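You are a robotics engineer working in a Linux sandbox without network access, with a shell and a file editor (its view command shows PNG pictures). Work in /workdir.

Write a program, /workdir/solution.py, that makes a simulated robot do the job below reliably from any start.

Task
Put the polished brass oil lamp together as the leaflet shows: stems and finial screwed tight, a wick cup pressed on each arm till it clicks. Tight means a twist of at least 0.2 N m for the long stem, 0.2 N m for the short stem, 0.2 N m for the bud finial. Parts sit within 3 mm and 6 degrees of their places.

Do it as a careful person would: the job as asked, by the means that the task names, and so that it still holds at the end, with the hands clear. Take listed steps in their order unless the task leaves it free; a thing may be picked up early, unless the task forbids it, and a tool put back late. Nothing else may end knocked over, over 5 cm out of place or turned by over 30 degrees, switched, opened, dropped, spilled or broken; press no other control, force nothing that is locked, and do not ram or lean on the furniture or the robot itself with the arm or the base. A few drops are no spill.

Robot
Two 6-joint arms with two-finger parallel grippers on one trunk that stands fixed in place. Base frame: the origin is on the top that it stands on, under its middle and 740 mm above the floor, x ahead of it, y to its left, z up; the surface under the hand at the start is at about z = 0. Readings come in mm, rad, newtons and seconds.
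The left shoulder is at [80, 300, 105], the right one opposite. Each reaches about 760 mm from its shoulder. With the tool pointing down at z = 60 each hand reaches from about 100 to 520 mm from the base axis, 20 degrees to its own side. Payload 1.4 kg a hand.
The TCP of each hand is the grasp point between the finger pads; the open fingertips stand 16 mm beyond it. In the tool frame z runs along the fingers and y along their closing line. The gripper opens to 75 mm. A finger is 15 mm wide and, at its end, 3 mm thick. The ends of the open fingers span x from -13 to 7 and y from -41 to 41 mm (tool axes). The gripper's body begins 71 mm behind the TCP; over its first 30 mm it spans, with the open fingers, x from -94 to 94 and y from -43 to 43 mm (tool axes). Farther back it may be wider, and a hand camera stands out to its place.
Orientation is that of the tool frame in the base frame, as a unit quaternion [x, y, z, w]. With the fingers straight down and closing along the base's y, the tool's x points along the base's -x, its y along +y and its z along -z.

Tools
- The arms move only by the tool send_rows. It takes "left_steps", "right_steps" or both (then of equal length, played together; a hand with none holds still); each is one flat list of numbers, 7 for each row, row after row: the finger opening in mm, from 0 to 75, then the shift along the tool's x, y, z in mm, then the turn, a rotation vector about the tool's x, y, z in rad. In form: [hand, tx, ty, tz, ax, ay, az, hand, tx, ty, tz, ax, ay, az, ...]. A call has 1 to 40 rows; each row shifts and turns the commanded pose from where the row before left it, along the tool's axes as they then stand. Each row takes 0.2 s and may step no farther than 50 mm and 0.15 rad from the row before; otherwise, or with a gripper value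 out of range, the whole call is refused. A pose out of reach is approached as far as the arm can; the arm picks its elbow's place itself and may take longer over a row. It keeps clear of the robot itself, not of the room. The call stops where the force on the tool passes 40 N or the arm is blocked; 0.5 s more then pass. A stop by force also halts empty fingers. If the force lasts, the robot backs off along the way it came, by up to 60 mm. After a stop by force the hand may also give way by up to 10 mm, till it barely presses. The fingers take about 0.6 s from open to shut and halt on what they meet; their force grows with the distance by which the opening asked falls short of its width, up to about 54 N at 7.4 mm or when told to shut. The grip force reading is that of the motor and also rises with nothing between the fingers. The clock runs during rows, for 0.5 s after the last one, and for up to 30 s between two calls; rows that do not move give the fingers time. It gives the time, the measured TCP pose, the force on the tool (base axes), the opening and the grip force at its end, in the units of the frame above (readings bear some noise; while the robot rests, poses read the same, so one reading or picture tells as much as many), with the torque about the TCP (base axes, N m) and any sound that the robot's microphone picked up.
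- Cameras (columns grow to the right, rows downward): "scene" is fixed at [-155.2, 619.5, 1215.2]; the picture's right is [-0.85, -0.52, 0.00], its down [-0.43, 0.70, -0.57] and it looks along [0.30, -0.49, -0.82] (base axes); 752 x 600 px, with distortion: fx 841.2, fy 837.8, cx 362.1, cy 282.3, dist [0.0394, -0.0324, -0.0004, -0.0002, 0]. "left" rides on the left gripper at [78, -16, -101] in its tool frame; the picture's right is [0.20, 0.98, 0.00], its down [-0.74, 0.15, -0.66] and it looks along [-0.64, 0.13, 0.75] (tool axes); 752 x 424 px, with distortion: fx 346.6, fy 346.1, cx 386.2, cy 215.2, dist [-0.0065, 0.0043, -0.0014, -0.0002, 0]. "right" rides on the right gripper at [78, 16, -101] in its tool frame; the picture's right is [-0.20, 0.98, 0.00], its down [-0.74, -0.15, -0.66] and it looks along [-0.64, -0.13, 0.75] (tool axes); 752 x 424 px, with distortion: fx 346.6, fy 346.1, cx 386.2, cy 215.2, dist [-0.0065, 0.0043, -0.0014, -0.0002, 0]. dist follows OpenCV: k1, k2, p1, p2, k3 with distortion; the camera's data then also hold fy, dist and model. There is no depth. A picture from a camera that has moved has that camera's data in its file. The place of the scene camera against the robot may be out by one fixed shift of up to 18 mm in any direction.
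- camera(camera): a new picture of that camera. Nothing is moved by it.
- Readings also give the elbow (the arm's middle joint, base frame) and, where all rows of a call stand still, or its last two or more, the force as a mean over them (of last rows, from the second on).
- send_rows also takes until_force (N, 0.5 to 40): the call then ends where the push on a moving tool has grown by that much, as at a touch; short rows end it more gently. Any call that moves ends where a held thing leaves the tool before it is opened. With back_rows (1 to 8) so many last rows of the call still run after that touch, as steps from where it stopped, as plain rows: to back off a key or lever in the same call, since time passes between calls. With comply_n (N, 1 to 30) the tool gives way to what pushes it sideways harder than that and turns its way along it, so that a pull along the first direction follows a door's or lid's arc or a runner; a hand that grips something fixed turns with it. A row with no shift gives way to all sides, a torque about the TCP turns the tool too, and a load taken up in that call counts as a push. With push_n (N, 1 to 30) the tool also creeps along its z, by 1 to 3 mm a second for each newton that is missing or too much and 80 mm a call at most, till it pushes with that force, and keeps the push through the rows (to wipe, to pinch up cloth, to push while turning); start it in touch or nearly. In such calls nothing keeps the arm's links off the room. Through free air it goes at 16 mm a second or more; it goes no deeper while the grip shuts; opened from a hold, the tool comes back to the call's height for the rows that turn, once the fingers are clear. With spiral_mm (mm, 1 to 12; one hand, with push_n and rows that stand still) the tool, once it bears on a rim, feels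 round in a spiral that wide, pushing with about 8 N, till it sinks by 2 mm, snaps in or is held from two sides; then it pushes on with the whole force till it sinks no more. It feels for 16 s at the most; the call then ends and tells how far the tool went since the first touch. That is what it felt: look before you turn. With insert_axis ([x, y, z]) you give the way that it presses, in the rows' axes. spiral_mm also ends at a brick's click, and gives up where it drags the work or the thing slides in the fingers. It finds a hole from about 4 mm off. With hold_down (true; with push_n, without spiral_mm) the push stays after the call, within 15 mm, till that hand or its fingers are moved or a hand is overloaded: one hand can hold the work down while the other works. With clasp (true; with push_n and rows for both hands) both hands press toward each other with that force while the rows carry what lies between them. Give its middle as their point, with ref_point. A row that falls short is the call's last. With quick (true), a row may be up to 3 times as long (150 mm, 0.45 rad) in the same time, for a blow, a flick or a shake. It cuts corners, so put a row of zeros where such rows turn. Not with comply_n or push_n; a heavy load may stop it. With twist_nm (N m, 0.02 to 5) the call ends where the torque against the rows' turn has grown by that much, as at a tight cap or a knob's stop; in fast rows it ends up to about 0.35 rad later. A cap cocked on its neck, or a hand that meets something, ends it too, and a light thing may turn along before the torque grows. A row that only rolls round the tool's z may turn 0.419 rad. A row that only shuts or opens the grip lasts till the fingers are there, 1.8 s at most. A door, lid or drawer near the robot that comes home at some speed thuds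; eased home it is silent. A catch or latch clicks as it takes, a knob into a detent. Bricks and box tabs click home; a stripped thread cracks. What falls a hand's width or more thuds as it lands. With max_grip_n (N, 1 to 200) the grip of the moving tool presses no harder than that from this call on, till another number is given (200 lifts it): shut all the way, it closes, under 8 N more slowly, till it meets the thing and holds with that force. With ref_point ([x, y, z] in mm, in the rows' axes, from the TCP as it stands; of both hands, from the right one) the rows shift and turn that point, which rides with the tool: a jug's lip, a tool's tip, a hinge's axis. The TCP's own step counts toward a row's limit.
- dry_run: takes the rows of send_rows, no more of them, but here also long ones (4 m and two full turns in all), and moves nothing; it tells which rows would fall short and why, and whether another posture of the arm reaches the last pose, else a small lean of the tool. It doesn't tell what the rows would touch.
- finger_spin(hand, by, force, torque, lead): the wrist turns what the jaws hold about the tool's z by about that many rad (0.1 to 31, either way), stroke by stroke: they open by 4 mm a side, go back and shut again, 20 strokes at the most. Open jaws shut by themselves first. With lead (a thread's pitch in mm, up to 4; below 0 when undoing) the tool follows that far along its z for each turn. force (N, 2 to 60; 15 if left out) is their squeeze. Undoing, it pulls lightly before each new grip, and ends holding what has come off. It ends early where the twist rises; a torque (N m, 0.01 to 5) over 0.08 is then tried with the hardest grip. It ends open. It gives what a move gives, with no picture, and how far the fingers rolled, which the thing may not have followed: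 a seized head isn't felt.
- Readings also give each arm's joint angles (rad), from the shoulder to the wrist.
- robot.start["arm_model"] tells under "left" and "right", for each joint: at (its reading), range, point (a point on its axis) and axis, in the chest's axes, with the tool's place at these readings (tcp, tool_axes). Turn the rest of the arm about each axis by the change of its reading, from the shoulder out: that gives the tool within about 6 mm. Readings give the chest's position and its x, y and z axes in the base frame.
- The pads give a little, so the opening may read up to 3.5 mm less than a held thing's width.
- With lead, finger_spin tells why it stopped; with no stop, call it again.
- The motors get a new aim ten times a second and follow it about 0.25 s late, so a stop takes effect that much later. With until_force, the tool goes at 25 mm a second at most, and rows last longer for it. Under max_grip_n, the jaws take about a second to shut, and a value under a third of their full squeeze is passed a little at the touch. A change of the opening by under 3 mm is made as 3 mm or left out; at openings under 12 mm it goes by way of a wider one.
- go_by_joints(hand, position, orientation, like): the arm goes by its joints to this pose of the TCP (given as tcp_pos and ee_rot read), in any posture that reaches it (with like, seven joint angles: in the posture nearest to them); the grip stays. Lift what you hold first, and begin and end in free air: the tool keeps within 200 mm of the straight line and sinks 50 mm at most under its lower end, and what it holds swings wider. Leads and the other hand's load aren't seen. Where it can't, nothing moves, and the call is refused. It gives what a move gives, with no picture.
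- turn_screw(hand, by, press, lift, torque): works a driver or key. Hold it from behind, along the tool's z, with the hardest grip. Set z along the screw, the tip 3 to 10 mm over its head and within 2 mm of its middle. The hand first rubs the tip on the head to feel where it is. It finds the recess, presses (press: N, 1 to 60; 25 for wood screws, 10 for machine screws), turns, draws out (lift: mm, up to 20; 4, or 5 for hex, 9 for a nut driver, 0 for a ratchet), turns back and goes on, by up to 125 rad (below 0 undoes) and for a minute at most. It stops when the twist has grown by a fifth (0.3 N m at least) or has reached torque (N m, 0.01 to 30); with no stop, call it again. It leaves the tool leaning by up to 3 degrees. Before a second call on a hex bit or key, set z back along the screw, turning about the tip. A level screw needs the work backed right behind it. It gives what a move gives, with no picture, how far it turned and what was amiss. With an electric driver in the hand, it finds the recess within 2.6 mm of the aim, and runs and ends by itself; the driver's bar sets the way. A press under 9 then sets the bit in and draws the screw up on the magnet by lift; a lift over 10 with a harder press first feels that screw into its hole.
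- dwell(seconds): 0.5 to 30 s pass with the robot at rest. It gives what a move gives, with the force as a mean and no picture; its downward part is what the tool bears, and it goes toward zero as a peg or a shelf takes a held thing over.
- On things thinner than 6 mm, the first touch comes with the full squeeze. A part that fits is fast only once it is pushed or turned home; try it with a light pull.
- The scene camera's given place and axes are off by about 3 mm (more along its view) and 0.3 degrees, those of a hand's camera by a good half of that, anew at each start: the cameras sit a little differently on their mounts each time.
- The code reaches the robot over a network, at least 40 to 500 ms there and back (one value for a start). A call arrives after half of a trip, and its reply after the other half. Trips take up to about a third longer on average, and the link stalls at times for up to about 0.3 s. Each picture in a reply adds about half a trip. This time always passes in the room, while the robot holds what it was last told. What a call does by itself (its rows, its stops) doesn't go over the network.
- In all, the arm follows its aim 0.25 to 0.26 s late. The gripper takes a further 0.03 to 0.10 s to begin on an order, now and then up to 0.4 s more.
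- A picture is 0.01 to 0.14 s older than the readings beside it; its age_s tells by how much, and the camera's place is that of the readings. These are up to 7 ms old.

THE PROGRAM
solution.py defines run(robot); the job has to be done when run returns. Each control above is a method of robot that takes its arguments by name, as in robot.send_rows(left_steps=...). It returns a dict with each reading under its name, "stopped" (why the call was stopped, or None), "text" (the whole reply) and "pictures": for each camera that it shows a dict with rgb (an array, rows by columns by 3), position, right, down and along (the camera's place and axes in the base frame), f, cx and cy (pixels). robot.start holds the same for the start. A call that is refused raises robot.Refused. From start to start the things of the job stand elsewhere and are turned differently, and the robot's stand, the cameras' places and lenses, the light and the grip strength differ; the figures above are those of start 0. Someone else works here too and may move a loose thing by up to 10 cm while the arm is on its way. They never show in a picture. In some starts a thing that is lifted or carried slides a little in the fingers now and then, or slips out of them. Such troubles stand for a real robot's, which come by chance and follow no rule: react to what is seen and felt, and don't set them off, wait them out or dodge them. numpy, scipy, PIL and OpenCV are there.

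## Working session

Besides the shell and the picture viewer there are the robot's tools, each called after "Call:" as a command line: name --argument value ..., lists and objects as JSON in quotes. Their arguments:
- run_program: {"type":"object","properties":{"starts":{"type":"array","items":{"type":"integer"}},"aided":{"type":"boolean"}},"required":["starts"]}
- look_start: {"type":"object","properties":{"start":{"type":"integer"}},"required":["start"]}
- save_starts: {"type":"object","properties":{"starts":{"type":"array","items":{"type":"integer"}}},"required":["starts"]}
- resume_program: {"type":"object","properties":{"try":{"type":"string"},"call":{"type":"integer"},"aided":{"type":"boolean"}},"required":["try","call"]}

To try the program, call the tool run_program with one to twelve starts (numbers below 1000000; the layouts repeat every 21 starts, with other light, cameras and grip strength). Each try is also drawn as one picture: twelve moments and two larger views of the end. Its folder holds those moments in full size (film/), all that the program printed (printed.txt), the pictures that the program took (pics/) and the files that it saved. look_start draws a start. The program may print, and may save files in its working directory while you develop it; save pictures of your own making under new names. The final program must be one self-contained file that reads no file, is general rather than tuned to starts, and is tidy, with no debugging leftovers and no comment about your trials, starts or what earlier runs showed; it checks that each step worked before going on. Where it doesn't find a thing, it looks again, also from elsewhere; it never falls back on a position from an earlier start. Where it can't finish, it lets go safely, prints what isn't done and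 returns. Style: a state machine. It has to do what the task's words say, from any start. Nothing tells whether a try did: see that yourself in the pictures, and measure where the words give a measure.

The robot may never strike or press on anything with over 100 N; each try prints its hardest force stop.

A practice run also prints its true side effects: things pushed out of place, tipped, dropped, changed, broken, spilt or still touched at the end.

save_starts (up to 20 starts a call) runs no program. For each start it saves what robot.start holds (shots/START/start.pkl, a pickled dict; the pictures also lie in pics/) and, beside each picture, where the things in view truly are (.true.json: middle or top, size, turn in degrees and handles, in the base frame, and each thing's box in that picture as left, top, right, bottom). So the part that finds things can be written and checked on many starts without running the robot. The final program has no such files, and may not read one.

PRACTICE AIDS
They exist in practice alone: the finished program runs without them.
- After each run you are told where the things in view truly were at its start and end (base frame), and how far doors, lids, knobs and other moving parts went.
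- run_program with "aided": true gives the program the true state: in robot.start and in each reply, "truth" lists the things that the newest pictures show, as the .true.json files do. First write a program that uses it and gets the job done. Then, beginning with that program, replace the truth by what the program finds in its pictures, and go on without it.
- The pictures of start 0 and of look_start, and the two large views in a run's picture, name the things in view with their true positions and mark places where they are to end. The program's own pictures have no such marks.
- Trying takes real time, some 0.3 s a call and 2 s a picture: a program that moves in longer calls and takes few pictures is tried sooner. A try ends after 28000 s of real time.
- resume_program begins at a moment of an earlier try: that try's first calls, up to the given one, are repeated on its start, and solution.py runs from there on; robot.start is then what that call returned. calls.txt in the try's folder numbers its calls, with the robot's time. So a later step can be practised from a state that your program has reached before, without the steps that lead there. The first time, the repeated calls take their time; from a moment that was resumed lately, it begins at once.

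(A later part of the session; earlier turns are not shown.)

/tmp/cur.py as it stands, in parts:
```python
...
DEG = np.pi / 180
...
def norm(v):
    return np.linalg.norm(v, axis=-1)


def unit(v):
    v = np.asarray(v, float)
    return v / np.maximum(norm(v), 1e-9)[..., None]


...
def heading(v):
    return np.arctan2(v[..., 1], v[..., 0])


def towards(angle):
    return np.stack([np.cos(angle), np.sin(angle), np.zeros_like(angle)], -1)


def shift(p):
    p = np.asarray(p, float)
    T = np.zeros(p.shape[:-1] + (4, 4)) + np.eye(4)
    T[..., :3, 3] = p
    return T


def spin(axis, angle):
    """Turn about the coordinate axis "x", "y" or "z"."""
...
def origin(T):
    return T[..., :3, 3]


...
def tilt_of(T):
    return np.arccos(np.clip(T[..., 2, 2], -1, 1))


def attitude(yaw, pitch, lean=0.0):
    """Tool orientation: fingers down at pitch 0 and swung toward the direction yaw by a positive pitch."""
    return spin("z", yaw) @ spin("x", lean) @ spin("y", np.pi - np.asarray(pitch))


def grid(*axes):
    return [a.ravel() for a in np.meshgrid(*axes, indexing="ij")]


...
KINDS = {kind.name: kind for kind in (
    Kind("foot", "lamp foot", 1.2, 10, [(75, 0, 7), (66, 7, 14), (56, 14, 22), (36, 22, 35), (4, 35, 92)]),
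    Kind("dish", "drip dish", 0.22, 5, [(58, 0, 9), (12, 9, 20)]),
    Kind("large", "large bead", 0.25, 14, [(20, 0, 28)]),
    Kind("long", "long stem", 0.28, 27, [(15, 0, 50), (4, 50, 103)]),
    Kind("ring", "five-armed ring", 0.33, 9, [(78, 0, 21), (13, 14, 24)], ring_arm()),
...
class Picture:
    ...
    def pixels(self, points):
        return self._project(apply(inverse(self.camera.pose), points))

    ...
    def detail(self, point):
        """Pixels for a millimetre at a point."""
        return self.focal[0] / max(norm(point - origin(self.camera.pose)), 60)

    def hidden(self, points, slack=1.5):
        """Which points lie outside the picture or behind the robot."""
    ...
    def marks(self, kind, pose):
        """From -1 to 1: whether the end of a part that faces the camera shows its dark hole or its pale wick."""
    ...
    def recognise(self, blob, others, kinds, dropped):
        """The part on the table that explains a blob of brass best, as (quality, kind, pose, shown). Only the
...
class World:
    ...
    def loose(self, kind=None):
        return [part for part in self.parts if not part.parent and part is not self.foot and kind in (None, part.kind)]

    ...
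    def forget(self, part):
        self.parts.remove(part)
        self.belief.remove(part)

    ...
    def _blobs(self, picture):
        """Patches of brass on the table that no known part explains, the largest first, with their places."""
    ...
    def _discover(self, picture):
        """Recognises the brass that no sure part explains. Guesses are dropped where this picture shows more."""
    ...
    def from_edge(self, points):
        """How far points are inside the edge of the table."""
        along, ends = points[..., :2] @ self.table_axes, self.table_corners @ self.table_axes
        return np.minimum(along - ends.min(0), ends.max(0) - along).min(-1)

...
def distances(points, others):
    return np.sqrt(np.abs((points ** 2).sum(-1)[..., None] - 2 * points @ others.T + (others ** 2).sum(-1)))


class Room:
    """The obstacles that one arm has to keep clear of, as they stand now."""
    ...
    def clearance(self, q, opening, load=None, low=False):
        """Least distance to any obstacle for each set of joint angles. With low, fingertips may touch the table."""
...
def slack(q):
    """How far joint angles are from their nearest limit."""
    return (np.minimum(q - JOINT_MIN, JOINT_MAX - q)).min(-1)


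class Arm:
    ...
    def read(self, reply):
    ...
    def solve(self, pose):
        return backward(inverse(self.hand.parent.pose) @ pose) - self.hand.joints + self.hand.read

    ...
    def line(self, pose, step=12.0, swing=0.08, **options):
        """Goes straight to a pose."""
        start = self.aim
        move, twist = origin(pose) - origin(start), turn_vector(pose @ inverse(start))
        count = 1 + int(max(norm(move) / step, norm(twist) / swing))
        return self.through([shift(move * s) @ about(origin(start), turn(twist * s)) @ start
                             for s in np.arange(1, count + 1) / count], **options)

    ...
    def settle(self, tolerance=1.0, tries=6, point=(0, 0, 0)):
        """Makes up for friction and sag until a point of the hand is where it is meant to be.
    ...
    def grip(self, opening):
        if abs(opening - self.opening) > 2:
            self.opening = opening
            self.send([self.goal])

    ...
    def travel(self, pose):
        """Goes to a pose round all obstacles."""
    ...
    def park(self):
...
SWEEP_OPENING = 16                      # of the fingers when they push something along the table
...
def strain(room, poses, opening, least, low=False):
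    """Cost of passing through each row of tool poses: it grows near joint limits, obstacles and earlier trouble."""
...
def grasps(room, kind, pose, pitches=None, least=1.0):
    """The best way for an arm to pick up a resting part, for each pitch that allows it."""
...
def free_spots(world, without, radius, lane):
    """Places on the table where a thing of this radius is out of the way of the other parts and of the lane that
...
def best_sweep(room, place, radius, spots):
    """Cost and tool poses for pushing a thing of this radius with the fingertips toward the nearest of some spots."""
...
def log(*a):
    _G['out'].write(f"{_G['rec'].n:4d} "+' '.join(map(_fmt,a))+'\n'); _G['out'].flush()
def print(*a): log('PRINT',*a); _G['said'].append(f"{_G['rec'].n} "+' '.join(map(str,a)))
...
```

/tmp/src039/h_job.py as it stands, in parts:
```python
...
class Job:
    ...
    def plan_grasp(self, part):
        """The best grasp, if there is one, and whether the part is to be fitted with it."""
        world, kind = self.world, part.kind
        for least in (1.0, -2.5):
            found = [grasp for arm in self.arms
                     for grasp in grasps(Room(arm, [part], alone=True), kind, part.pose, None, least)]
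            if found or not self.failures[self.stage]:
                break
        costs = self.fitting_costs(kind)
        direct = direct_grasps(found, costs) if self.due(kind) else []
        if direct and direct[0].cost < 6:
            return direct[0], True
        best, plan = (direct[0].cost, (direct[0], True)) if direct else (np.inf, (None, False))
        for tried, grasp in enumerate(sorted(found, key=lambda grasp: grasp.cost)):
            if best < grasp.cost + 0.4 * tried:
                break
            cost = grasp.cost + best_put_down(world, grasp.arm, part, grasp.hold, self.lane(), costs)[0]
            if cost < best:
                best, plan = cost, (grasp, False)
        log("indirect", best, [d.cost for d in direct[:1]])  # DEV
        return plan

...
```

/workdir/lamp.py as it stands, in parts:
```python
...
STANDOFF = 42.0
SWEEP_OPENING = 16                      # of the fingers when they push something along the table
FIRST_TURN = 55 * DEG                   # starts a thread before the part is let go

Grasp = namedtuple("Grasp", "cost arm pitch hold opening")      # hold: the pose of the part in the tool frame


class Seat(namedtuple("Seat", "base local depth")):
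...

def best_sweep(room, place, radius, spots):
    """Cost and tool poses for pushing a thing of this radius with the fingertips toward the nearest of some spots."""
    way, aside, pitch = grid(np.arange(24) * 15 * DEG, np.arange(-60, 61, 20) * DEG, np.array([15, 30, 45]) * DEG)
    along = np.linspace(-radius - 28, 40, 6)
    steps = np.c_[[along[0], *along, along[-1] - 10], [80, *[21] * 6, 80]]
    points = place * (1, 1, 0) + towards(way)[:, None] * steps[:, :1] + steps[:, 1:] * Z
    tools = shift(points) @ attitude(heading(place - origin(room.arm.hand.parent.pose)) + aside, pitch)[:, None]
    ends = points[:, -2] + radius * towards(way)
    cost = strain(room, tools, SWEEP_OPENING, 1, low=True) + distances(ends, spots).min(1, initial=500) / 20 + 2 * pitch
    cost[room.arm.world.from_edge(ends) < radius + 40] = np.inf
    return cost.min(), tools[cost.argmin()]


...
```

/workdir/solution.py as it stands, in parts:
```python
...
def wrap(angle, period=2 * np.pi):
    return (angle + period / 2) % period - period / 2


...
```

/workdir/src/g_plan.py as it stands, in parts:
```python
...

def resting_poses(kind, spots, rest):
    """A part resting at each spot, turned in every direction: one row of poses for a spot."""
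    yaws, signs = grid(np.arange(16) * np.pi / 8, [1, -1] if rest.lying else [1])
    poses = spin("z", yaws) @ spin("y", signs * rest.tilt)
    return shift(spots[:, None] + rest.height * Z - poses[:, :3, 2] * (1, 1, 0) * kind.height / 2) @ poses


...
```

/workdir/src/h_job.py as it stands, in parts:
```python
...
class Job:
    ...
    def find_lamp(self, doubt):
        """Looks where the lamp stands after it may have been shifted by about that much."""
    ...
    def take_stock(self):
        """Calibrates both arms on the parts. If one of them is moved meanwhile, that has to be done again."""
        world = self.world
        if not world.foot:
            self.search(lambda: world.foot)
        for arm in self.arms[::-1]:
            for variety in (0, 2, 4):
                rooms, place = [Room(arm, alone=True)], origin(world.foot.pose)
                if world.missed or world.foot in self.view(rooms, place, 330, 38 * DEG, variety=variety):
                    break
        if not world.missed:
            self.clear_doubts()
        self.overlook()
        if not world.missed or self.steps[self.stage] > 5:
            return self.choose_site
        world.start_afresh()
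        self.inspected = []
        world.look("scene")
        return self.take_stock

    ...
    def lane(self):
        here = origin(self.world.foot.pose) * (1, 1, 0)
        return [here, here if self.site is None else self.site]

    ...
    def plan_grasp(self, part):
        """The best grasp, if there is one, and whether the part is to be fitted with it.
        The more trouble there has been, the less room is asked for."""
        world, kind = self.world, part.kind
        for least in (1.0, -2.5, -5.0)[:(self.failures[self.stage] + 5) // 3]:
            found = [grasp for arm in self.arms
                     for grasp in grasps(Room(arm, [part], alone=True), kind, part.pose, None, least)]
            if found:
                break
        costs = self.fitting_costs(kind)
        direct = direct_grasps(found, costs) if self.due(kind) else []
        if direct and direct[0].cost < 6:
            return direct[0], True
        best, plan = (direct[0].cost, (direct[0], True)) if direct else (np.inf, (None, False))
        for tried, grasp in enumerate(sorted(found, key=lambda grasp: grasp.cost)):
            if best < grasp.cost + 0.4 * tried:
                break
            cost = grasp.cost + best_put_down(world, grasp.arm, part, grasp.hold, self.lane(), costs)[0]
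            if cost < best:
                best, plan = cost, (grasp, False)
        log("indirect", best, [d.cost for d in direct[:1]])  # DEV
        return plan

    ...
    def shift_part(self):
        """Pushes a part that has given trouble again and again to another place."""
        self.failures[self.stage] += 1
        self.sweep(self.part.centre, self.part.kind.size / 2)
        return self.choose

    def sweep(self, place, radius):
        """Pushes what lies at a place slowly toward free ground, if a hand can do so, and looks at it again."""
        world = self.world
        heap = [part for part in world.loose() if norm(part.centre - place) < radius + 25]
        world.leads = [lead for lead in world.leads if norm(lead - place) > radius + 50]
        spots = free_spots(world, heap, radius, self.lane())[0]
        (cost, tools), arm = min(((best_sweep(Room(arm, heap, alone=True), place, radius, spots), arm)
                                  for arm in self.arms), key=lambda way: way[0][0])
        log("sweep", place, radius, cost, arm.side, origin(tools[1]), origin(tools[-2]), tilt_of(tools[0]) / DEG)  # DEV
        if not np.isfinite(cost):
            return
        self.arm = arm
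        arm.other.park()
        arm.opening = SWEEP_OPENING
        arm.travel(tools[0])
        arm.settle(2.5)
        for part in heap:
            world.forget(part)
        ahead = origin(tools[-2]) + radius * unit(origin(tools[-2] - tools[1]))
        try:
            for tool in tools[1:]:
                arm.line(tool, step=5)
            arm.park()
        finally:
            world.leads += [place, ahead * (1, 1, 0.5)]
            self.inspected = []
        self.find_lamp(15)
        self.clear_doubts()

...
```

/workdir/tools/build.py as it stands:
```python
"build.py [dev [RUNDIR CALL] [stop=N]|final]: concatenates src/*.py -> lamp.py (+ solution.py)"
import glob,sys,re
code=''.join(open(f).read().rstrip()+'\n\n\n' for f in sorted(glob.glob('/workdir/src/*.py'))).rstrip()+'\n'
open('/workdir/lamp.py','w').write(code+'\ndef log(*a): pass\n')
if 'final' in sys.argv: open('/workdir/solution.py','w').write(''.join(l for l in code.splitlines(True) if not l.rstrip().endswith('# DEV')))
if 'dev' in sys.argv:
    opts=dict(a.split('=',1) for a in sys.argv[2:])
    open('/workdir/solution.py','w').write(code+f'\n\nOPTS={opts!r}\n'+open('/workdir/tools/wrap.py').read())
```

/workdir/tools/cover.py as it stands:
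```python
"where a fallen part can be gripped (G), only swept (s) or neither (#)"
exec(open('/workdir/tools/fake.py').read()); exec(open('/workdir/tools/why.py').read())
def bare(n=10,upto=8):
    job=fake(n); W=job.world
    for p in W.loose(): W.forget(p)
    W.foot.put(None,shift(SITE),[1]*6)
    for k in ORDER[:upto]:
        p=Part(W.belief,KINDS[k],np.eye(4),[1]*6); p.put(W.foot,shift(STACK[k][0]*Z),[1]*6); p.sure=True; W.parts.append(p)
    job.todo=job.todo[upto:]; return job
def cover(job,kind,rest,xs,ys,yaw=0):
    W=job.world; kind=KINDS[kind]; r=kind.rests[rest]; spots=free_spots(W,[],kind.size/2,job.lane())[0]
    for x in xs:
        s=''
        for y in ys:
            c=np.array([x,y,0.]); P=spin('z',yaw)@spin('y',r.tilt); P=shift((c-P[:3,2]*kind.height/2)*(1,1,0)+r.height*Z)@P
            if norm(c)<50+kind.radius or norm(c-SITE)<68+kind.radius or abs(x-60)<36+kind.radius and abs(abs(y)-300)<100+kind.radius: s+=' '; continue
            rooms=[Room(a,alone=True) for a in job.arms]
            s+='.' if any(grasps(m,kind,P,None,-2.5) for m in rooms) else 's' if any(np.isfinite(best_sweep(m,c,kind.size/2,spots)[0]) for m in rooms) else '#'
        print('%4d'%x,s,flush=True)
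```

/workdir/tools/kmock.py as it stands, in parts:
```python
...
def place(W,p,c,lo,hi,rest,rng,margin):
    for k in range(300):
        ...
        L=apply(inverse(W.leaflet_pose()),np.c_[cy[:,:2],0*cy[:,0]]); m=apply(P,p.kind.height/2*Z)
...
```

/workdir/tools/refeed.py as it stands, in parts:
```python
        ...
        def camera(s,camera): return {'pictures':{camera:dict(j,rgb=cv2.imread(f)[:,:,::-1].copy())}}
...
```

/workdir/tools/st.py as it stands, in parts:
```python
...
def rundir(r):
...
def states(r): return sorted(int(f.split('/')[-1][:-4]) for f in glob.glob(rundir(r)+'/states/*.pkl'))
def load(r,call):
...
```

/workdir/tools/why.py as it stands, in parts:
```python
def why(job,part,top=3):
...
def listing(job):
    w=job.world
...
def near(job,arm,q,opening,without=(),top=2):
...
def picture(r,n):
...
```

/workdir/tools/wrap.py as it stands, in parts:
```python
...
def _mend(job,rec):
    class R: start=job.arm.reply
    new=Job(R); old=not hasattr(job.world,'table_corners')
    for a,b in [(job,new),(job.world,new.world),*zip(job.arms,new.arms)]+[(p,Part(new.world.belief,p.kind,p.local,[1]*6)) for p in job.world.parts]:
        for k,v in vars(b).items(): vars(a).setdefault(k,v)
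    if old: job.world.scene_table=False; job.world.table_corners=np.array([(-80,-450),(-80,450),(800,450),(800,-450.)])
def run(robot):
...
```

```bash
cd /workdir && cp -r src /tmp/src041 && tools/e <<'E'
sub('g','''def best_sweep(room, place, radius, spots):
    """Cost and tool poses for pushing a thing of this radius with the fingertips toward the nearest of some spots."""
    way, aside, pitch = grid(np.arange(24) * 15 * DEG, np.arange(-60, 61, 20) * DEG, np.array([15, 30, 45]) * DEG)
    along = np.linspace(-radius - 28, 40, 6)
    steps = np.c_[[along[0], *along, along[-1] - 10], [80, *[21] * 6, 80]]
    points = place * (1, 1, 0) + towards(way)[:, None] * steps[:, :1] + steps[:, 1:] * Z
    tools = shift(points) @ attitude(heading(place - origin(room.arm.hand.parent.pose)) + aside, pitch)[:, None]
    ends = points[:, -2] + radius * towards(way)
    cost = strain(room, tools, SWEEP_OPENING, 1, low=True) + distances(ends, spots).min(1, initial=500) / 20 + 2 * pitch
    cost[room.arm.world.from_edge(ends) < radius + 40] = np.inf
    return cost.min(), tools[cost.argmin()]
''','''def best_sweep(room, place, radius, spots, pull):
    """How to slide a thing of this radius toward the nearest of some spots. The fingertips push it, or they pinch
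    its near side and pull it."""
    way, aside, pitch = grid(np.arange(24) * 15 * DEG, np.arange(-100, 101, 20) * DEG, np.array([15, 30, 45]) * DEG)
    yaw = heading(place - origin(room.arm.hand.parent.pose)) + aside
    moves = (radius + 68) * towards(way)
    starts = place * (1, 1, 0) + 21 * Z - (14 * towards(yaw) if pull else (radius + 28) * towards(way))
    ends = starts + moves + (14 * towards(yaw) if pull else radius * towards(way))
    tools = shift(np.linspace(starts, starts + moves, 6, axis=1)) @ attitude(yaw, pitch)[:, None]
    above = shift(60 * Z - 10 * towards(yaw if pull else way))[:, None]
    tools = np.concatenate([above @ tools[:, :1], tools, above @ tools[:, -1:]], 1)
    opening = 2 * radius + 14 if pull else 16
    cost = strain(room, tools, opening, 1, low=True) + distances(ends, spots).min(1, initial=500) / 20 + 2 * pitch
    cost[room.arm.world.from_edge(ends) < radius + 40] = np.inf
    best = cost.argmin()
    return Sweep(cost[best], room.arm, pull, opening, tools[best], ends[best] * (1, 1, 0.5))
''')
sub('g','''SWEEP_OPENING = 16                      # of the fingers when they push something along the table
''','')
sub('g','''the pose of the part in the tool frame
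''','''the pose of the part in the tool frame
Sweep = namedtuple("Sweep", "cost arm pull opening tools end")
''')
sub('h','''        """Pushes what lies at a place slowly toward free ground, if a hand can do so, and looks at it again."""''','''        """Slides what lies at a place slowly toward free ground, if a hand can do so, and looks at it again."""''')
sub('h','''        """Pushes a part that has given trouble''','''        """Slides a part that has given trouble''')
s=open('/workdir/src/h_job.py').read()
a=s.index("        (cost, tools), arm = min(((best_sweep"); b=s.index("            self.inspected = []\n        self.find_lamp(15)")
s=s[:a]+'''        plan = min((best_sweep(Room(arm, heap, alone=True), place, radius, spots, pull)
                    for arm in self.arms for pull in {False, radius < 30}), key=lambda plan: plan.cost)
        log("sweep", place, radius, plan.cost, plan.arm.side, plan.pull, origin(plan.tools[1]), plan.end, plan.tools[0][:3, 2] * 10)  # DEV
        if not np.isfinite(plan.cost):
            return
        arm = self.arm = plan.arm
        arm.other.park()
        arm.opening = plan.opening
        arm.travel(plan.tools[0])
        arm.settle(2.5)
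        for part in heap:
            world.forget(part)
        try:
            arm.line(plan.tools[1], step=5)
            if plan.pull:
                arm.settle(1.5, tries=3)
                arm.grip(0)
            arm.line(plan.tools[-2], step=5)
            arm.grip(plan.opening)
            arm.line(plan.tools[-1], step=5)
            arm.park()
        finally:
            world.leads += [place, plan.end]
'''+s[b:]
open('/workdir/src/h_job.py','w').write(s)
sub('h','''fitted with it.
        The more trouble there has been, the less room is asked for."""''','''fitted with it."""''')
sub('h','''(1.0, -2.5, -5.0)[:(self.failures[self.stage] + 5) // 3]:''','''(1.0, -2.5):''')
sub('h','''            if found:
                break
        costs =''','''            if found or not self.failures[self.stage]:
                break
        costs =''')
E
sed -i "s/s+='.' if any(grasps(m,kind,P,None,-2.5) for m in rooms) else 's' if any(np.isfinite(best_sweep(m,c,kind.size\/2,spots)\[0\]) for m in rooms) else '#'/s+='.' if any(grasps(m,kind,P,None,1) for m in rooms) else 'p' if any(np.isfinite(best_sweep(m,c,kind.size\/2,spots,True)[0]) for m in rooms) else 's' if any(np.isfinite(best_sweep(m,c,kind.size\/2,spots,False)[0]) for m in rooms) else 't' if any(grasps(m,kind,P,None,-2.5) for m in rooms) else '#'/" tools/cover.py
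python tools/build.py; time tools/py <<'E'
exec(open('tools/cover.py').read())
job=bare(); W=job.world; spots=free_spots(W,[],19,job.lane())[0]
rooms=[Room(a,alone=True) for a in job.arms]; kind=KINDS['cup']
print([(round(r.tilt/DEG),r.height) for r in kind.rests])
P=[(74*np.cos(a),74*np.sin(a),a) for a in np.arange(0,121,30)*DEG]+[(30,181,-np.pi/2),(61,181,-np.pi/2),(90,181,-np.pi/2),(115,220,0),(115,260,0),(115,300,0),(115,340,0),(115,380,0),(60,419,np.pi/2)]+[(270+91*np.cos(a),91*np.sin(a),a) for a in np.arange(0,181,20)*DEG]
for x,y,a in P:
    c=np.array([x,y,10.]); r=[r for r in kind.rests if r.lying][-1]; T=spin('z',a+np.pi/2)@spin('y',r.tilt); T=shift((c-T[:3,2]*kind.height/2)*(1,1,0)+r.height*Z)@T
    g=lambda T:next((l for l in (1,-2.5,-5) if any(grasps(m,kind,T,None,l) for m in rooms)),None)
    print('%4d %4d'%(x,y),'stand',g(shift(c*(1,1,0))),'lying',g(T),*['%.1f'%min(best_sweep(m,c,19,spots,p).cost for m in rooms) for p in (False,True)])
E
```

```text
[(0, 0), (58, 9.4), (90, 17.7), (180, np.float64(21.2))]
  74    0 stand -5 lying -5 inf inf
  64   36 stand 1 lying -5 inf 6.9
  37   64 stand 1 lying -5 inf 7.3
   0   74 stand -2.5 lying -5 inf inf
 -36   64 stand None lying None inf inf
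  30  181 stand -5 lying None inf inf
  61  181 stand -2.5 lying None inf inf
  90  181 stand 1 lying None inf 6.8
 115  220 stand -5 lying None inf inf
 115  260 stand None lying None inf inf
 115  300 stand None lying None inf inf
 115  340 stand None lying None inf inf
 115  380 stand None lying None inf inf
  60  419 stand -5 lying None inf inf
 361    0 stand -5 lying 1 inf inf
 355   31 stand -5 lying 1 inf inf
 339   58 stand -2.5 lying 1 inf inf
 315   78 stand 1 lying 1 inf 7.5
 285   89 stand 1 lying 1 inf 5.4
 254   89 stand 1 lying 1 inf 5.9
 224   78 stand 1 lying 1 inf 7.2
 200   58 stand 1 lying 1 inf 7.6
 184   31 stand 1 lying 1 inf 7.7
 179    0 stand -5 lying 1 inf inf
real	0m28.739s
user	0m24.296s
sys	0m4.434s
```

```bash
cd /workdir && cat > /tmp/sw.py <<'E'
import time
exec(open('tools/cover.py').read())
job=bare(); W=job.world; spots=free_spots(W,[],19,job.lane())[0]
def bs(room, place, radius, asides, pitches, back, opening, length, leans=[0]):
    way, aside, pitch, lean = grid(np.arange(12) * 30 * DEG, np.array(asides) * DEG, np.array(pitches) * DEG, np.array(leans)*DEG)
    yaw = heading(place - origin(room.arm.hand.parent.pose)) + aside
    moves = length * towards(way)
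    starts = place * (1, 1, 0) + 21 * Z - back * towards(yaw)
    ends = place + moves
    tools = shift(np.linspace(starts, starts + moves, 6, axis=1)) @ attitude(yaw, pitch, lean)[:, None]
    above = shift(50 * Z - 10 * towards(yaw))[:, None]
    tools = np.concatenate([above @ tools[:, :1], tools, above @ tools[:, -1:]], 1)
    ok=distances(ends, spots).min(1, initial=500)<distances(place[None],spots).min()-5
    q=room.arm.solve(tools); ok&=slack(q).min(1)>.04
    if not ok.any(): return -99,0,0,0,0,''
    G=room.clearance(q[ok].reshape(-1,6),opening,None,True).reshape(-1,8); gap=G.min(1); j=gap.argmax(); i=np.flatnonzero(ok)[j]
    return gap.max(),way[i]/DEG,yaw[i]/DEG,pitch[i]/DEG,G[j].argmin(),room.arm.side[0]+' '+near(job,room.arm,q[i,G[j].argmin()],opening,top=1)
rooms=[Room(a,alone=True) for a in job.arms]
P=[(74,0),(0,74),(30,181),(61,181),(115,220),(115,300),(115,380)]
for name,a in eval(sys.argv[1]):
    t=time.time(); print(name)
    for p in P: print('  %d,%d: %.0f(way %d yaw %d pitch %d at %d) %s'%(*p,*max(bs(r,np.array([*p,10.]),19,*a) for r in rooms)))
E
tools/py "[('now',(range(-100,101,20),[15,30,45],14,52,87)),('fine',(range(-110,111,10),[0,15,30,45,55],14,46,60)),('back',(range(-110,111,10),[0,15,30,45,55],20,46,60)),('lean',(range(-110,111,10),[0,15,30,45],14,46,60,[-20,20]))]" < /tmp/sw.py
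```

```text
now
  74,0: -3(way 270 yaw 127 pitch 45 at 1) r stand0 2 ball25 [-18.  30.  -8.] at [ 54. -24.  39.]
  0,74: -3(way 29 yaw -144 pitch 45 at 1) l stand0 1 ball25 [-18.  30.  -8.] at [23. 53. 39.]
  30,181: -6(way 0 yaw 113 pitch 45 at 1) r stand2 -4 ball10 [ -42.   36. -274.] at [ 68.   3. 245.]
  61,181: -0(way 0 yaw 109 pitch 45 at 1) r stand2 16 ball10 [ -42.   36. -274.] at [ 87.   1. 245.]
  115,220: -3(way 239 yaw 143 pitch 45 at 1) r stand3 23 ball42 [-82. -33. -66.] at [137. 245. 126.]
  115,300: -21(way 239 yaw 124 pitch 45 at 1) r stand3 -35 ball41 [-82.  33. -66.] at [ 89. 279. 126.]
  115,380: -16(way 0 yaw -24 pitch 14 at 1) l stand3 -24 ball43 [ -6. -42. -86.] at [ 70. 354. 106.]
fine
  74,0: 0(way 270 yaw 137 pitch 45 at 1) r ring 4 ball14 [ -79.  -61. -166.] at [171.  -7. 194.]
  0,74: -3(way 0 yaw -144 pitch 45 at 1) l stand0 3 ball25 [-18.  27.  -8.] at [21. 56. 39.]
  30,181: -3(way 300 yaw 123 pitch 45 at 1) r stand2 8 ball9 [ -45.   72. -302.] at [ 78. -22. 266.]
  61,181: 0(way 0 yaw 109 pitch 45 at 1) r stand2 16 ball10 [ -42.   36. -274.] at [ 87.   1. 245.]
  115,220: -1(way 270 yaw 153 pitch 45 at 1) r stand3 18 ball42 [-82. -30. -66.] at [131. 246. 126.]
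  115,300: -9(way 270 yaw 134 pitch 55 at 1) r stand3 -11 ball41 [-82.  30. -66.] at [109. 264. 126.]
  115,380: -11(way 0 yaw 85 pitch 0 at 1) l stand3 -14 ball58 [  85.  -16. -110.] at [123. 280. 131.]
back
  74,0: 1(way 239 yaw 137 pitch 45 at 1) r ring 1 ball14 [ -77.  -62. -166.] at [177. -11. 193.]
  0,74: -0(way 0 yaw -144 pitch 45 at 1) l stand0 8 ball25 [-18.  27.  -8.] at [26. 59. 39.]
  30,181: -0(way 0 yaw 123 pitch 45 at 1) r stand2 12 ball9 [ -46.   73. -301.] at [ 80. -26. 267.]
  61,181: 3(way 0 yaw 109 pitch 45 at 1) r stand2 17 ball10 [ -43.   37. -274.] at [ 89.  -4. 245.]
  115,220: 2(way 300 yaw 153 pitch 45 at 1) r star 23 ball7 [ -85.  174. -244.] at [157.   6. 254.]
  115,300: -8(way 270 yaw 134 pitch 55 at 5) r star 24 ball9 [ -85.  105. -262.] at [171.  46. 241.]
  115,380: -11(way 0 yaw 85 pitch 0 at 1) l stand3 -12 ball58 [  85.  -16. -110.] at [123. 274. 131.]
lean
  74,0: 2(way 270 yaw 147 pitch 45 at 1) r stand1 12 ball41 [-82.  30. -66.] at [ 42. -55. 109.]
  0,74: -0(way 0 yaw -54 pitch 29 at 2) l stand0 8 ball26 [-18. -27.  -8.] at [-6. 65. 45.]
  30,181: -4(way 0 yaw 113 pitch 45 at 1) r stand0 19 ball58 [  85.   16. -110.] at [82. 38. 43.]
  61,181: 2(way 0 yaw 99 pitch 45 at 1) r stand0 12 ball58 [  85.   16. -110.] at [78. 30. 43.]
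  115,220: 1(way 0 yaw 173 pitch 29 at 1) r stand3 10 ball51 [-80. -42. -86.] at [103. 222. 143.]
  115,300: -12(way 270 yaw 154 pitch 45 at 1) r stand3 -16 ball42 [-82. -30. -66.] at [114. 292. 130.]
  115,380: -6(way 0 yaw 5 pitch 0 at 0) l stand3 -3 ball32 [ -5. -36. -38.] at [ 98. 357. 119.]
```

```bash
cd /workdir && python - <<'E'
s=open('/workdir/src/g_plan.py').read()
a=s.index("    way, aside, pitch = grid(np.arange(24) * 15 * DEG, np.arange(-100"); b=s.index("def resting_poses")
s=s[:a]+'''    way, aside, pitch = grid(np.arange(24) * 15 * DEG, np.arange(-90, 91, 10) * DEG, np.array([15, 30, 45]) * DEG)
    yaw = heading(place - origin(room.arm.hand.parent.pose)) + aside
    if pull:
        ahead, lead, length, opening, least = towards(yaw), 16, 65, 2 * radius + 10, -1.5
    else:
        ahead, lead, length, opening, least = towards(way), radius + 28, radius + 68, 16, 1.0
    starts, ends = place * (1, 1, 0) + 21 * Z - lead * ahead, place + (radius + 40) * towards(way)
    tools = shift(np.linspace(starts, starts + length * towards(way), 6, axis=1)) @ attitude(yaw, pitch)[:, None]
    above = shift(60 * Z - 10 * ahead)[:, None]
    tools = np.concatenate([above @ tools[:, :1], tools, above @ tools[:, -1:]], 1)
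    cost = strain(room, tools, opening, least, low=True) + distances(ends, spots).min(1, initial=500) / 20 + 2 * pitch
    cost[room.arm.world.from_edge(ends) < radius + 40] = np.inf
    best = cost.argmin()
    return Sweep(cost[best], room.arm, pull, opening, tools[best], ends[best])


'''+s[b:]
open('/workdir/src/g_plan.py','w').write(s)
E
python tools/build.py; time tools/py <<'E'
exec(open('tools/cover.py').read())
job=bare(); W=job.world; spots=free_spots(W,[],19,job.lane())[0]
rooms=[Room(a,alone=True) for a in job.arms]; kind=KINDS['cup']
P=[(74*np.cos(a),74*np.sin(a)) for a in np.arange(0,91,30)*DEG]+[(30,181),(45,181),(61,181),(90,181),(115,220),(115,260),(361,0),(179,0)]
for x,y in P:
    c=np.array([x,y,10.])
    print('%4d %4d'%(x,y),*['%.1f'%min(best_sweep(m,c,19,spots,p).cost for m in rooms) for p in (False,True)])
for r in ('41.42','41.45'):
    S=[s for s in states(r) if s>995]; print(r,S[:24])
    job=load(r,S[-3]); W=job.world; listing(job); W.bad_poses=[]
    for p in W.loose():
        spots=free_spots(W,[p],19,job.lane())[0]
        print(p.centre,[round(best_sweep(Room(a,[p],alone=True),p.centre,18.8,spots,True).cost,1) for a in job.arms])
E
grep -E "STATE|PRINT" runs/041_start45/trace.txt | awk '$1>1095 && $1<1150' | cut -c1-80
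```

```text
  74    0 inf 11.2
  64   36 inf 7.6
  37   64 inf 8.6
   0   74 inf inf
  30  181 inf inf
  45  181 inf 9.8
  61  181 inf 8.2
  90  181 inf 5.5
 115  220 inf 9.2
 115  260 inf inf
 361    0 inf inf
 179    0 inf inf
41.42 [1000, 1002, 1011, 1016, 1026, 1031, 1044, 1049, 1059, 1064, 1076, 1081, 1092, 1097, 1109, 1114, 1126, 1131, 1142, 1147, 1154, 1159, 1171, 1176]
[('cup?', 72, 170, 0), ('cup', 55, -51, 59)] leads [] leaflet [586.1 -63.3   0. ] 2 site None
[ 72.  169.6  10.6] [np.float64(inf), np.float64(8.6)]
[ 54.8 -50.6  15.3] [np.float64(inf), np.float64(6.7)]
41.45 [1001, 1009, 1010, 1012, 1020, 1035, 1051, 1060, 1061, 1063, 1079, 1116, 1126, 1127, 1129, 1136, 1139, 1148, 1153, 1157, 1161, 1163, 1167, 1183]
[('cup', 61, 182, 58)] leads [[383.0, 242.0]] leaflet [566.  256.6   0. ] -4 site None
[ 61.3 181.9  15.2] [np.float64(inf), np.float64(9.2)]
1116 STATE press cup t=1712.2 cpu=84
1126 STATE step_back cup t=1721.0 cpu=84
1127 STATE check cup t=1722.0 cpu=84
1129 STATE choose  t= cpu=84
1129 STATE pick cup t= cpu=84
1129 STATE make_way cup t= cpu=84
1129 PRINT the wick cup cannot be gripped where it lies
1136 STATE choose cup t= cpu=85
1136 STATE pick cup t= cpu=85
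1136 STATE make_way cup t= cpu=85
1136 PRINT the wick cup cannot be gripped where it lies
1136 STATE choose cup t= cpu=86
1136 STATE pick cup t= cpu=86
1136 STATE make_way cup t= cpu=86
1136 PRINT the wick cup cannot be gripped where it lies
1139 STATE choose cup t= cpu=86
1139 STATE pick cup t= cpu=87
1139 STATE shift_part cup t= cpu=87
1139 STATE choose cup t= cpu=87
1139 STATE pick cup t= cpu=87
1148 PRINT pick: row 1 (row 1: the arm would meet the robot's body; short by 5.0
1148 STATE recover cup t=1762.9 cpu=89
real	0m23.155s
user	0m19.129s
sys	0m4.022s
```

```bash
cd /workdir && python tools/build.py dev resume=041_start42:1026 steps=120 calls=700
```

```text
(no output)
```

Call:
resume_program --try "041_start42" --call 1026 --aided true

```text
start 42: the program ran to its end; ended at 1990 s after 273 calls; force stops 0; side effects: none; picture: runs/042_start42/film.png
truly, at the start (base frame, mm): lamp foot middle [322.0, 39.0, 46.0], turned -5.0 degrees; wide drip dish middle [280.0, 282.0, 10.0], turned -4.0 degrees; large bead middle [391.0, 246.0, 14.0], turned 72.0 degrees; five-armed ring middle [468.0, -250.0, 12.0], turned -15.0 degrees; small bead middle [521.0, 40.0, 10.0], turned 86.0 degrees; small star dish middle [494.0, 138.0, 11.0], turned 105.0 degrees; long stem middle [86.0, 106.0, 14.0], turned -46.0 degrees; short stem middle [291.0, -87.0, 13.0], turned -163.0 degrees; bud finial middle [456.0, -431.0, 13.0], turned -61.0 degrees; wick cup middle [321.0, -250.0, 11.0], turned 125.0 degrees; wick cup middle [146.0, -51.0, 11.0], turned 23.0 degrees; wick cup middle [225.0, -223.0, 11.0], turned -63.0 degrees; wick cup middle [366.0, -472.0, 11.0], turned 112.0 degrees; wick cup middle [299.0, -389.0, 11.0], turned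 164.0 degrees; leaflet middle [689.0, -51.0, 133.0], turned -88.0 degrees
truly, at the end (base frame, mm): lamp foot middle [278.0, 37.0, 46.0], turned -20.0 degrees; wide drip dish middle [278.0, 37.0, 44.0], turned -99.0 degrees; large bead middle [277.0, 38.0, 68.0], turned -14.0 degrees; five-armed ring middle [276.0, 31.0, 144.0], turned -16.0 degrees; small bead middle [277.0, 38.0, 166.0], turned 54.0 degrees; small star dish middle [278.0, 37.0, 225.0], turned 129.0 degrees; long stem middle [278.0, 37.0, 133.0], turned 138.0 degrees; short stem middle [278.0, 37.0, 210.0], turned 106.0 degrees; bud finial middle [278.0, 37.0, 263.0], turned -120.0 degrees; wick cup middle [331.0, 80.0, 157.0], turned -134.0 degrees; wick cup middle [334.0, 0.0, 157.0], turned 76.0 degrees; wick cup middle [254.0, 101.0, 157.0], turned -56.0 degrees; wick cup middle [209.0, 35.0, 157.0], turned 179.0 degrees; wick cup middle [259.0, -28.0, 157.0], turned -59.0 degrees
1063 pick: row 1 (row 1: the arm would meet the robot's body; short by 12.0 mm and 0.017 rad)
1144 pick: row 2 (row 2: the arm would meet the robot's body; short by 5.0 mm and 0.0 rad)
1155 pick: row 2 (row 2: the arm would meet the robot's body; short by 5.0 mm and 0.0 rad)
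1165 pick: row 3 (row 3: the arm would meet the robot's body; short by 5.0 mm and 0.0 rad)
1174 shift_part: row 11 (row 11: the arm would meet the robot's body; short by 5.0 mm and 0.0 rad)
1179 the wick cup cannot be gripped where it lies
1184 the wick cup cannot be gripped where it lies
left 0 calls 1299 cpu 54 wall 331
```

```bash
cd /workdir; grep -E "grasp|PRINT|sweep|indirect" runs/042_start42/trace.txt | cut -c1-150; python tools/build.py dev resume=041_start45:1136 steps=120 calls=700
```

```text
1031 sweep [ 55.8 -51.4  14.9] 18.80 6.74 right True [ 66.9 -63.   21. ] [106.7 -80.8  14.9] [-4.9  5.1 -7.1]
1053 grasp cup [ 60.4 -48.9  10.6] right 49 3.00 True lean -0.00
1063 PRINT pick: row 1 (row 1: the arm would meet the robot's body; short by 12.0 mm and 0.017 rad)
1077 grasp cup [ 441.2 -152.1   10.6] right 45 1.52 True lean 0.00
1131 sweep [ 72.  169.6  10.6] 65 inf left False [-21.  169.6  21. ] [177.  169.6  10.6] [-2.5 -0.5 -9.7]
1131 sweep [ 72.  169.6  10.6] 65 inf left False [-21.  169.6  21. ] [177.  169.6  10.6] [-2.5 -0.5 -9.7]
1134 indirect 8.81 []
1134 grasp cup [ 74.8 171.2  10.6] right 45 4.43 False lean -0.00
1144 PRINT pick: row 2 (row 2: the arm would meet the robot's body; short by 5.0 mm and 0.0 rad)
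1149 indirect 10.75 []
1149 grasp cup [ 73.4 170.2  10.4] right 45 6.36 False lean 0.00
1155 PRINT pick: row 2 (row 2: the arm would meet the robot's body; short by 5.0 mm and 0.0 rad)
1160 indirect 11.94 []
1160 grasp cup [ 74.  169.7  10.4] right 45 7.55 False lean 0.00
1165 PRINT pick: row 3 (row 3: the arm would meet the robot's body; short by 5.0 mm and 0.0 rad)
1170 sweep [ 73.1 169.8  10.4] 18.80 12.10 right True [ 78.6 154.8  21. ] [129.9 185.1  10.4] [-1.7  4.7 -8.7]
1174 PRINT shift_part: row 11 (row 11: the arm would meet the robot's body; short by 5.0 mm and 0.0 rad)
1179 indirect inf []
1179 PRINT the wick cup cannot be gripped where it lies
1184 indirect inf []
1184 indirect inf []
1184 indirect inf []
1184 PRINT the wick cup cannot be gripped where it lies
1187 indirect inf []
1187 indirect inf []
1187 sweep [ 73.3 168.8  10.5] 18.80 13.66 right True [ 76.1 153.   21. ] [130.1 184.   10.5] [-1.2  7.  -7.1]
1213 indirect 6.20 []
1213 grasp cup [131.2 188.   10.6] left 5 2.91 False lean -0.00
1239 grasp cup [315.7 275.5  10.6] left 45 2.19 True lean -0.00
```

Call:
resume_program --try "041_start45" --call 1136 --aided true

```text
start 45: the program ran to its end; ended at 2937 s after 623 calls; force stops 0; side effects: none; picture: runs/043_start45/film.png
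truly, at the start (base frame, mm): lamp foot middle [379.0, 219.0, 46.0], turned 177.0 degrees; wide drip dish middle [132.0, 494.0, 10.0], turned 88.0 degrees; five-armed ring middle [454.0, -9.0, 12.0], turned 100.0 degrees; small bead middle [368.0, 357.0, 10.0], turned 23.0 degrees; small star dish middle [302.0, 520.0, 11.0], turned 119.0 degrees; long stem middle [493.0, 383.0, 14.0], turned -122.0 degrees; short stem middle [529.0, 519.0, 13.0], turned 161.0 degrees; bud finial middle [184.0, -150.0, 13.0], turned -123.0 degrees; wick cup middle [296.0, -21.0, 11.0], turned 5.0 degrees; wick cup middle [404.0, -186.0, 11.0], turned -117.0 degrees; wick cup middle [153.0, 180.0, 11.0], turned -94.0 degrees; wick cup middle [492.0, -279.0, 11.0], turned -76.0 degrees; wick cup middle [364.0, -249.0, 11.0], turned -15.0 degrees; leaflet middle [662.0, 242.0, 133.0], turned -93.0 degrees
truly, at the end (base frame, mm): lamp foot middle [252.0, 3.0, 46.0], turned 137.0 degrees; wide drip dish middle [252.0, 2.0, 44.0], turned -123.0 degrees; large bead middle [252.0, 3.0, 68.0], turned -73.0 degrees; five-armed ring middle [257.0, 7.0, 144.0], turned 127.0 degrees; small star dish middle [252.0, 3.0, 225.0], turned -16.0 degrees; long stem middle [252.0, 3.0, 133.0], turned 112.0 degrees; bud finial middle [252.0, 3.0, 263.0], turned -127.0 degrees; wick cup middle [230.0, 68.0, 157.0], turned -47.0 degrees; wick cup middle [61.0, 180.0, 15.0], turned 9.0 degrees; wick cup middle [232.0, -62.0, 157.0], turned -118.0 degrees; wick cup middle [308.0, -36.0, 157.0], turned 34.0 degrees; wick cup middle [184.0, 2.0, 157.0], turned 51.0 degrees
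1136 the wick cup cannot be gripped where it lies
1143 shift_part: row 7 (row 7: the arm would meet the robot's body; short by 4.0 mm and 0.0 rad)
1757 choose: a part is nowhere to be seen
1757 Not done: wick cup
left 1 calls 1759 cpu 67 wall 725
```

```bash
cd /workdir && cp runs/039_start52/solution.py solution.py; tools/tr 43.45 1136 1200 | cut -c1-150 | head -30; grep -c "look" runs/043_start45/trace.txt; grep -E "[+-]cup|sweep" runs/043_start45/trace.txt | cut -c1-90 | head -20; grep -n "def hidden" -A22 src/d_vision.py
```

```text
1136 STATE make_way cup t=1736.2
1136 PRINT the wick cup cannot be gripped where it lies
1139 look r n=10 leads=1 | cup 0.96/1.0 err [0.1 0.6 0.2] tilt 58/58
1139 indirect inf []
1139 indirect inf []
1139 STATE choose cup t=
1139 STATE pick cup t=
1139 STATE shift_part cup t=
1139 sweep [61.1 180.6 15.2] 18.80 9.58 right True [66.6 165.6 21. ] [119.9 180.6 15.2] [-2.5 6.6 -7.1]
1143 PRINT shift_part: row 7 (row 7: the arm would meet the robot's body; short by 4.0 mm and 0.0 rad)
1143 STATE recover cup t=1750.7
1145 look s n=5 leads=3
1146 look l n=0 leads=3
1147 look r n=0 leads=2
1148 STATE choose cup t=1753.8
1155 look s n=5 leads=2
1161 look r n=5 leads=2
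1165 look l n=0 leads=1
1165 sweep [58. 189.8 10. ] 65 inf left False [-35. 189.8 21. ] [163. 189.8 10. ] [-2.6 -0. -9.7]
1168 look l n=1
1170 look l n=2 leads=1
1175 look r n=3 leads=1
1179 look l n=4 leads=1
1181 look l n=2 leads=1
1183 look l n=1 leads=1
1187 look r n=1 leads=1
1191 look r n=1 leads=1
1194 look r n=1 leads=1
1198 look r n=1 leads=1
202
1139 sweep [ 61.1 180.6  15.2] 18.80 9.58 right True [ 66.6 165.6  21. ] [119.9 180.6  15.
1165 sweep [ 58.  189.8  10. ] 65 inf left False [-35.  189.8  21. ] [163.  189.8  10. ] [
1363 sweep [ 52.  181.9  10. ] 65 inf left False [-41.  181.9  21. ] [157.  181.9  10. ] [
1562 sweep [ 52.9 182.6  10. ] 65 inf left False [-40.1 182.6  21. ] [157.9 182.6  10. ] [
85:    def hidden(self, points, slack=1.5):
86-        """Which points lie outside the picture or behind the robot."""
87-        eye = origin(self.camera.pose)
88-        rays = points - eye
89-        nearest = eye + rays * np.clip(-rays[:, :2] @ eye[:2] / (norm(rays[:, :2]) ** 2 + 1e-9), 0, 1)[:, None]
90-        behind_post = (norm(nearest[:, :2]) < STAND[2, 2]) & (nearest[:, 2] < STAND[2, 4])
91-        hidden = behind_post | ~self.inside(self.pixels(points))
92-        for hand in self.hands:
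93-            own = hand.camera is self.camera
94-            to_tool = inverse(hand.pose)
95-            start, ends = apply(to_tool, eye), apply(to_tool, points)
96-            for planes in hand_solids(hand.opening):
97-                room = (slack if own else 2 * slack) - planes[:, :3] @ start - planes[:, 3]
98-                rate = (ends - start) @ planes[:, :3].T + 1e-9
99-                enter = np.where(rate < 0, room / rate, 0).max(1, initial=0)
100-                hidden |= enter < np.where(rate > 0, room / rate, 1).min(1, initial=1)
101-            if not own:
102-                centres, radii = link_balls(forward(hand.joints)[1])
103-                balls = hand_balls(hand.side, hand.opening)
104-                balls = balls[balls[:, 2] < -100]
105-                centres = np.vstack([apply(hand.parent.pose, centres), apply(hand.pose, balls[:, :3])]) - eye
106-                along = np.clip(unit(rays) @ centres.T, 0, norm(rays)[:, None])
107-                gaps = norm(unit(rays)[:, None] * along[..., None] - centres)
```

```bash
cd /workdir && tools/py <<'E'
import pickle
exec(open('tools/why.py').read())
r='43.45'; ims=[]
L=pickle.load(open(rundir(r)+'/log.pkl','rb'))
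pt=np.array([61,180,15.])
for n,kw,e in L:
    if n=='camera' and e['n']<1400:
        d=e['pictures'][kw['camera']]; v=pt-d['position']
        if unit(v)@d['along']<.72 or kw['camera']=='scene': continue
        job,pic=picture(r,e['n']); W=job.world
        if pic.hidden(pt[None])[0]: continue
        for p in W.loose(): W.forget(p)
        s='no blob'
        for blob,place in W._blobs(pic):
            if norm(place-pt)<60:
                q,k,pose,shown=pic.recognise(blob,pic.cover(W.parts),[KINDS['cup']],W.dropped)
                s='q %.2f shown %.2f'%(q,shown)+(' tilt %d marks %.1f'%(round(tilt_of(pose)/DEG),pic.marks(k,pose)) if k else '')
        print(e['n'],kw['camera'],s,'detail %.0f'%(pic.detail(pt)*37.6),'eye',origin(pic.camera.pose).round())
        u,v=pic.pixels(pt); h=int(35*pic.detail(pt))
        ims.append(cv2.resize(cv2.getRectSubPix(np.ascontiguousarray(pic.rgb[...,::-1]).astype(np.uint8),(2*h,2*h),(float(u),float(v))),(200,200),interpolation=cv2.INTER_CUBIC))
cv2.imwrite('my/m1.png',np.hstack(ims[:8]))
E
```

```text
1139 right q 1.06 shown 1.00 tilt 58 marks 1.0 detail 30 eye [ 161. -173.  252.]
1147 right q 1.03 shown 0.80 tilt 58 marks 1.0 detail 83 eye [96. 36. 69.]
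1161 right q 1.05 shown 1.00 tilt 58 marks 1.0 detail 28 eye [ 183. -223.  210.]
1179 left q 1.03 shown 1.00 tilt 59 marks 1.0 detail 39 eye [293. 311. 210.]
1181 left q 1.04 shown 1.00 tilt 59 marks 1.0 detail 47 eye [258. 303. 170.]
1235 left q 0.94 shown 0.51 tilt 57 marks 1.0 detail 52 eye [188. 278. 205.]
1237 left q 0.94 shown 0.58 tilt 58 marks 1.0 detail 54 eye [184. 268. 205.]
1240 left q 0.96 shown 0.52 tilt 58 marks 1.0 detail 55 eye [180. 254. 205.]
1242 left q 0.75 shown 0.29 tilt 91 marks 0.0 detail 58 eye [173. 236. 204.]
1293 right q 1.04 shown 1.00 tilt 58 marks 0.9 detail 30 eye [ 167. -188.  209.]
1300 left q 1.02 shown 1.00 tilt 58 marks 1.0 detail 33 eye [254. 470. 203.]
1359 right q 1.06 shown 1.00 tilt 58 marks 1.0 detail 28 eye [ 182. -229.  211.]
1363 right q 1.02 shown 1.00 tilt 58 marks 0.6 detail 30 eye [ 172. -197.  197.]
1367 left q 1.03 shown 1.00 tilt 59 marks 1.0 detail 47 eye [260. 301. 169.]
1377 left q 1.03 shown 1.00 tilt 59 marks 1.0 detail 40 eye [292. 310. 210.]
```

View /workdir/my/m1.png

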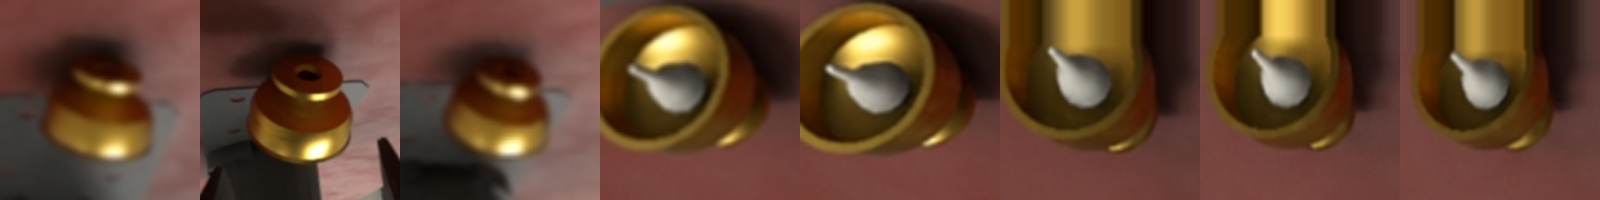

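```bash
cd /workdir && tools/py <<'E'
exec(open('tools/why.py').read())
for n in (1161,1179,1181):
    job,pic=picture('43.45',n); W=job.world
    print([(p.kind.name,type(p.parent).__name__) for p in W.parts if p.kind.name=='cup'],[k.name for k in W.dropped],W.strictness,W.leads)
    fitted = Counter(part.kind.name for part in W.parts if part.parent or part is W.foot); print(fitted)
    for blob,place in W._blobs(pic):
        q,k,pose,shown=pic.recognise(blob,pic.cover(W.parts),[KINDS['cup']],W.dropped); print(place,q,shown,pic.cover(W.parts)[blob].mean())
    print(n,W._discover(pic)); listing(job)
E
tools/tr 43.45 1155 1185 | cut -c1-150; grep -n "1161\|1179 \|1181 " runs/043_start45/trace.txt | cut -c1-200; cat tools/tr
```

```text
[('cup', 'Part'), ('cup', 'Part'), ('cup', 'Hand'), ('cup', 'Part'), ('cup', 'Part')] ['cup'] 1.0 [array([382.6, 242.3,  10. ]), array([ 58. , 189.8,  10. ])]
Counter({'cup': 5, 'dish': 1, 'star': 1, 'ring': 1, 'long': 1, 'large': 1, 'small': 1, 'foot': 1, 'finial': 1, 'short': 1})
[ 56.5 198.5  10. ] 1.0548628879098225 1.0 0.0
1161 []
[] leads [[383.0, 242.0], [58.0, 190.0]] leaflet [566.  256.6   0. ] -4 site None
[('cup', 'Part'), ('cup', 'Part'), ('cup', 'Hand'), ('cup', 'Part'), ('cup', 'Part')] ['cup'] 1.0 [array([382.6, 242.3,  10. ]), array([ 58. , 189.8,  10. ])]
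Counter({'cup': 5, 'dish': 1, 'star': 1, 'ring': 1, 'long': 1, 'large': 1, 'small': 1, 'foot': 1, 'finial': 1, 'short': 1})
[ 53.1 182.9  10. ] 1.0338587513714625 1.0 0.0
1179 []
[] leads [[383.0, 242.0], [53.0, 183.0]] leaflet [566.  256.6   0. ] -4 site None
[('cup', 'Part'), ('cup', 'Part'), ('cup', 'Hand'), ('cup', 'Part'), ('cup', 'Part')] ['cup'] 1.0 [array([382.6, 242.3,  10. ]), array([ 58. , 189.8,  10. ])]
Counter({'cup': 5, 'dish': 1, 'star': 1, 'ring': 1, 'long': 1, 'large': 1, 'small': 1, 'foot': 1, 'finial': 1, 'short': 1})
[ 52.  182.2  10. ] 1.0351469918974738 1.0 0.0
1181 []
[] leads [[383.0, 242.0], [52.0, 182.0]] leaflet [566.  256.6   0. ] -4 site None
1155 look s n=5 leads=2
1161 look r n=5 leads=2
1165 look l n=0 leads=1
1165 sweep [58. 189.8 10. ] 65 inf left False [-35. 189.8 21. ] [163. 189.8 10. ] [-2.6 -0. -9.7]
1168 look l n=1
1170 look l n=2 leads=1
1175 look r n=3 leads=1
1179 look l n=4 leads=1
1181 look l n=2 leads=1
1183 look l n=1 leads=1
17:1161    look r n=5 leads=2 | foot 0.84/0.5 err [-0.3  1.2 -0.6] tilt 0/0
23:1179    look l n=4 leads=1 | foot 0.89/0.3 err [-0.3  1.3 -0.6] tilt 0/0
24:1181    look l n=2 leads=1 | foot 0.87/0.3 err [-0.3  1.4 -0.6] tilt 0/0
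#!/bin/bash
# tr RUN.START FROM TO [f]  (f keeps the foot column)
d=$(printf "/workdir/runs/%03d_start%s" ${1%.*} ${1#*.})
awk -v a=${2:-0} -v b=${3:-99999} '$1>=a && $1<=b' $d/trace.txt | if [ "$4" = f ]; then cat; else sed 's/ | foot.*//'; fi | sed 's/; the commanded pose is now the measured one//; s/  */ /g; s/\[ /[/g; s/ cpu=.*//' | cut -c1-170
```

```bash
cd /workdir && python - <<'E'
s=open('tools/wrap.py').read()
s=s.replace("    if old: job.world.scene_table","    for p in [p for p in job.world.parts if isinstance(p.parent,Hand) and all(p is not a.load for a in job.arms)]: job.world.forget(p)\n    if old: job.world.scene_table")
open('tools/wrap.py','w').write(s)
E
python tools/build.py dev resume=041_start45:1136 steps=120 calls=900
```

```text
(no output)
```

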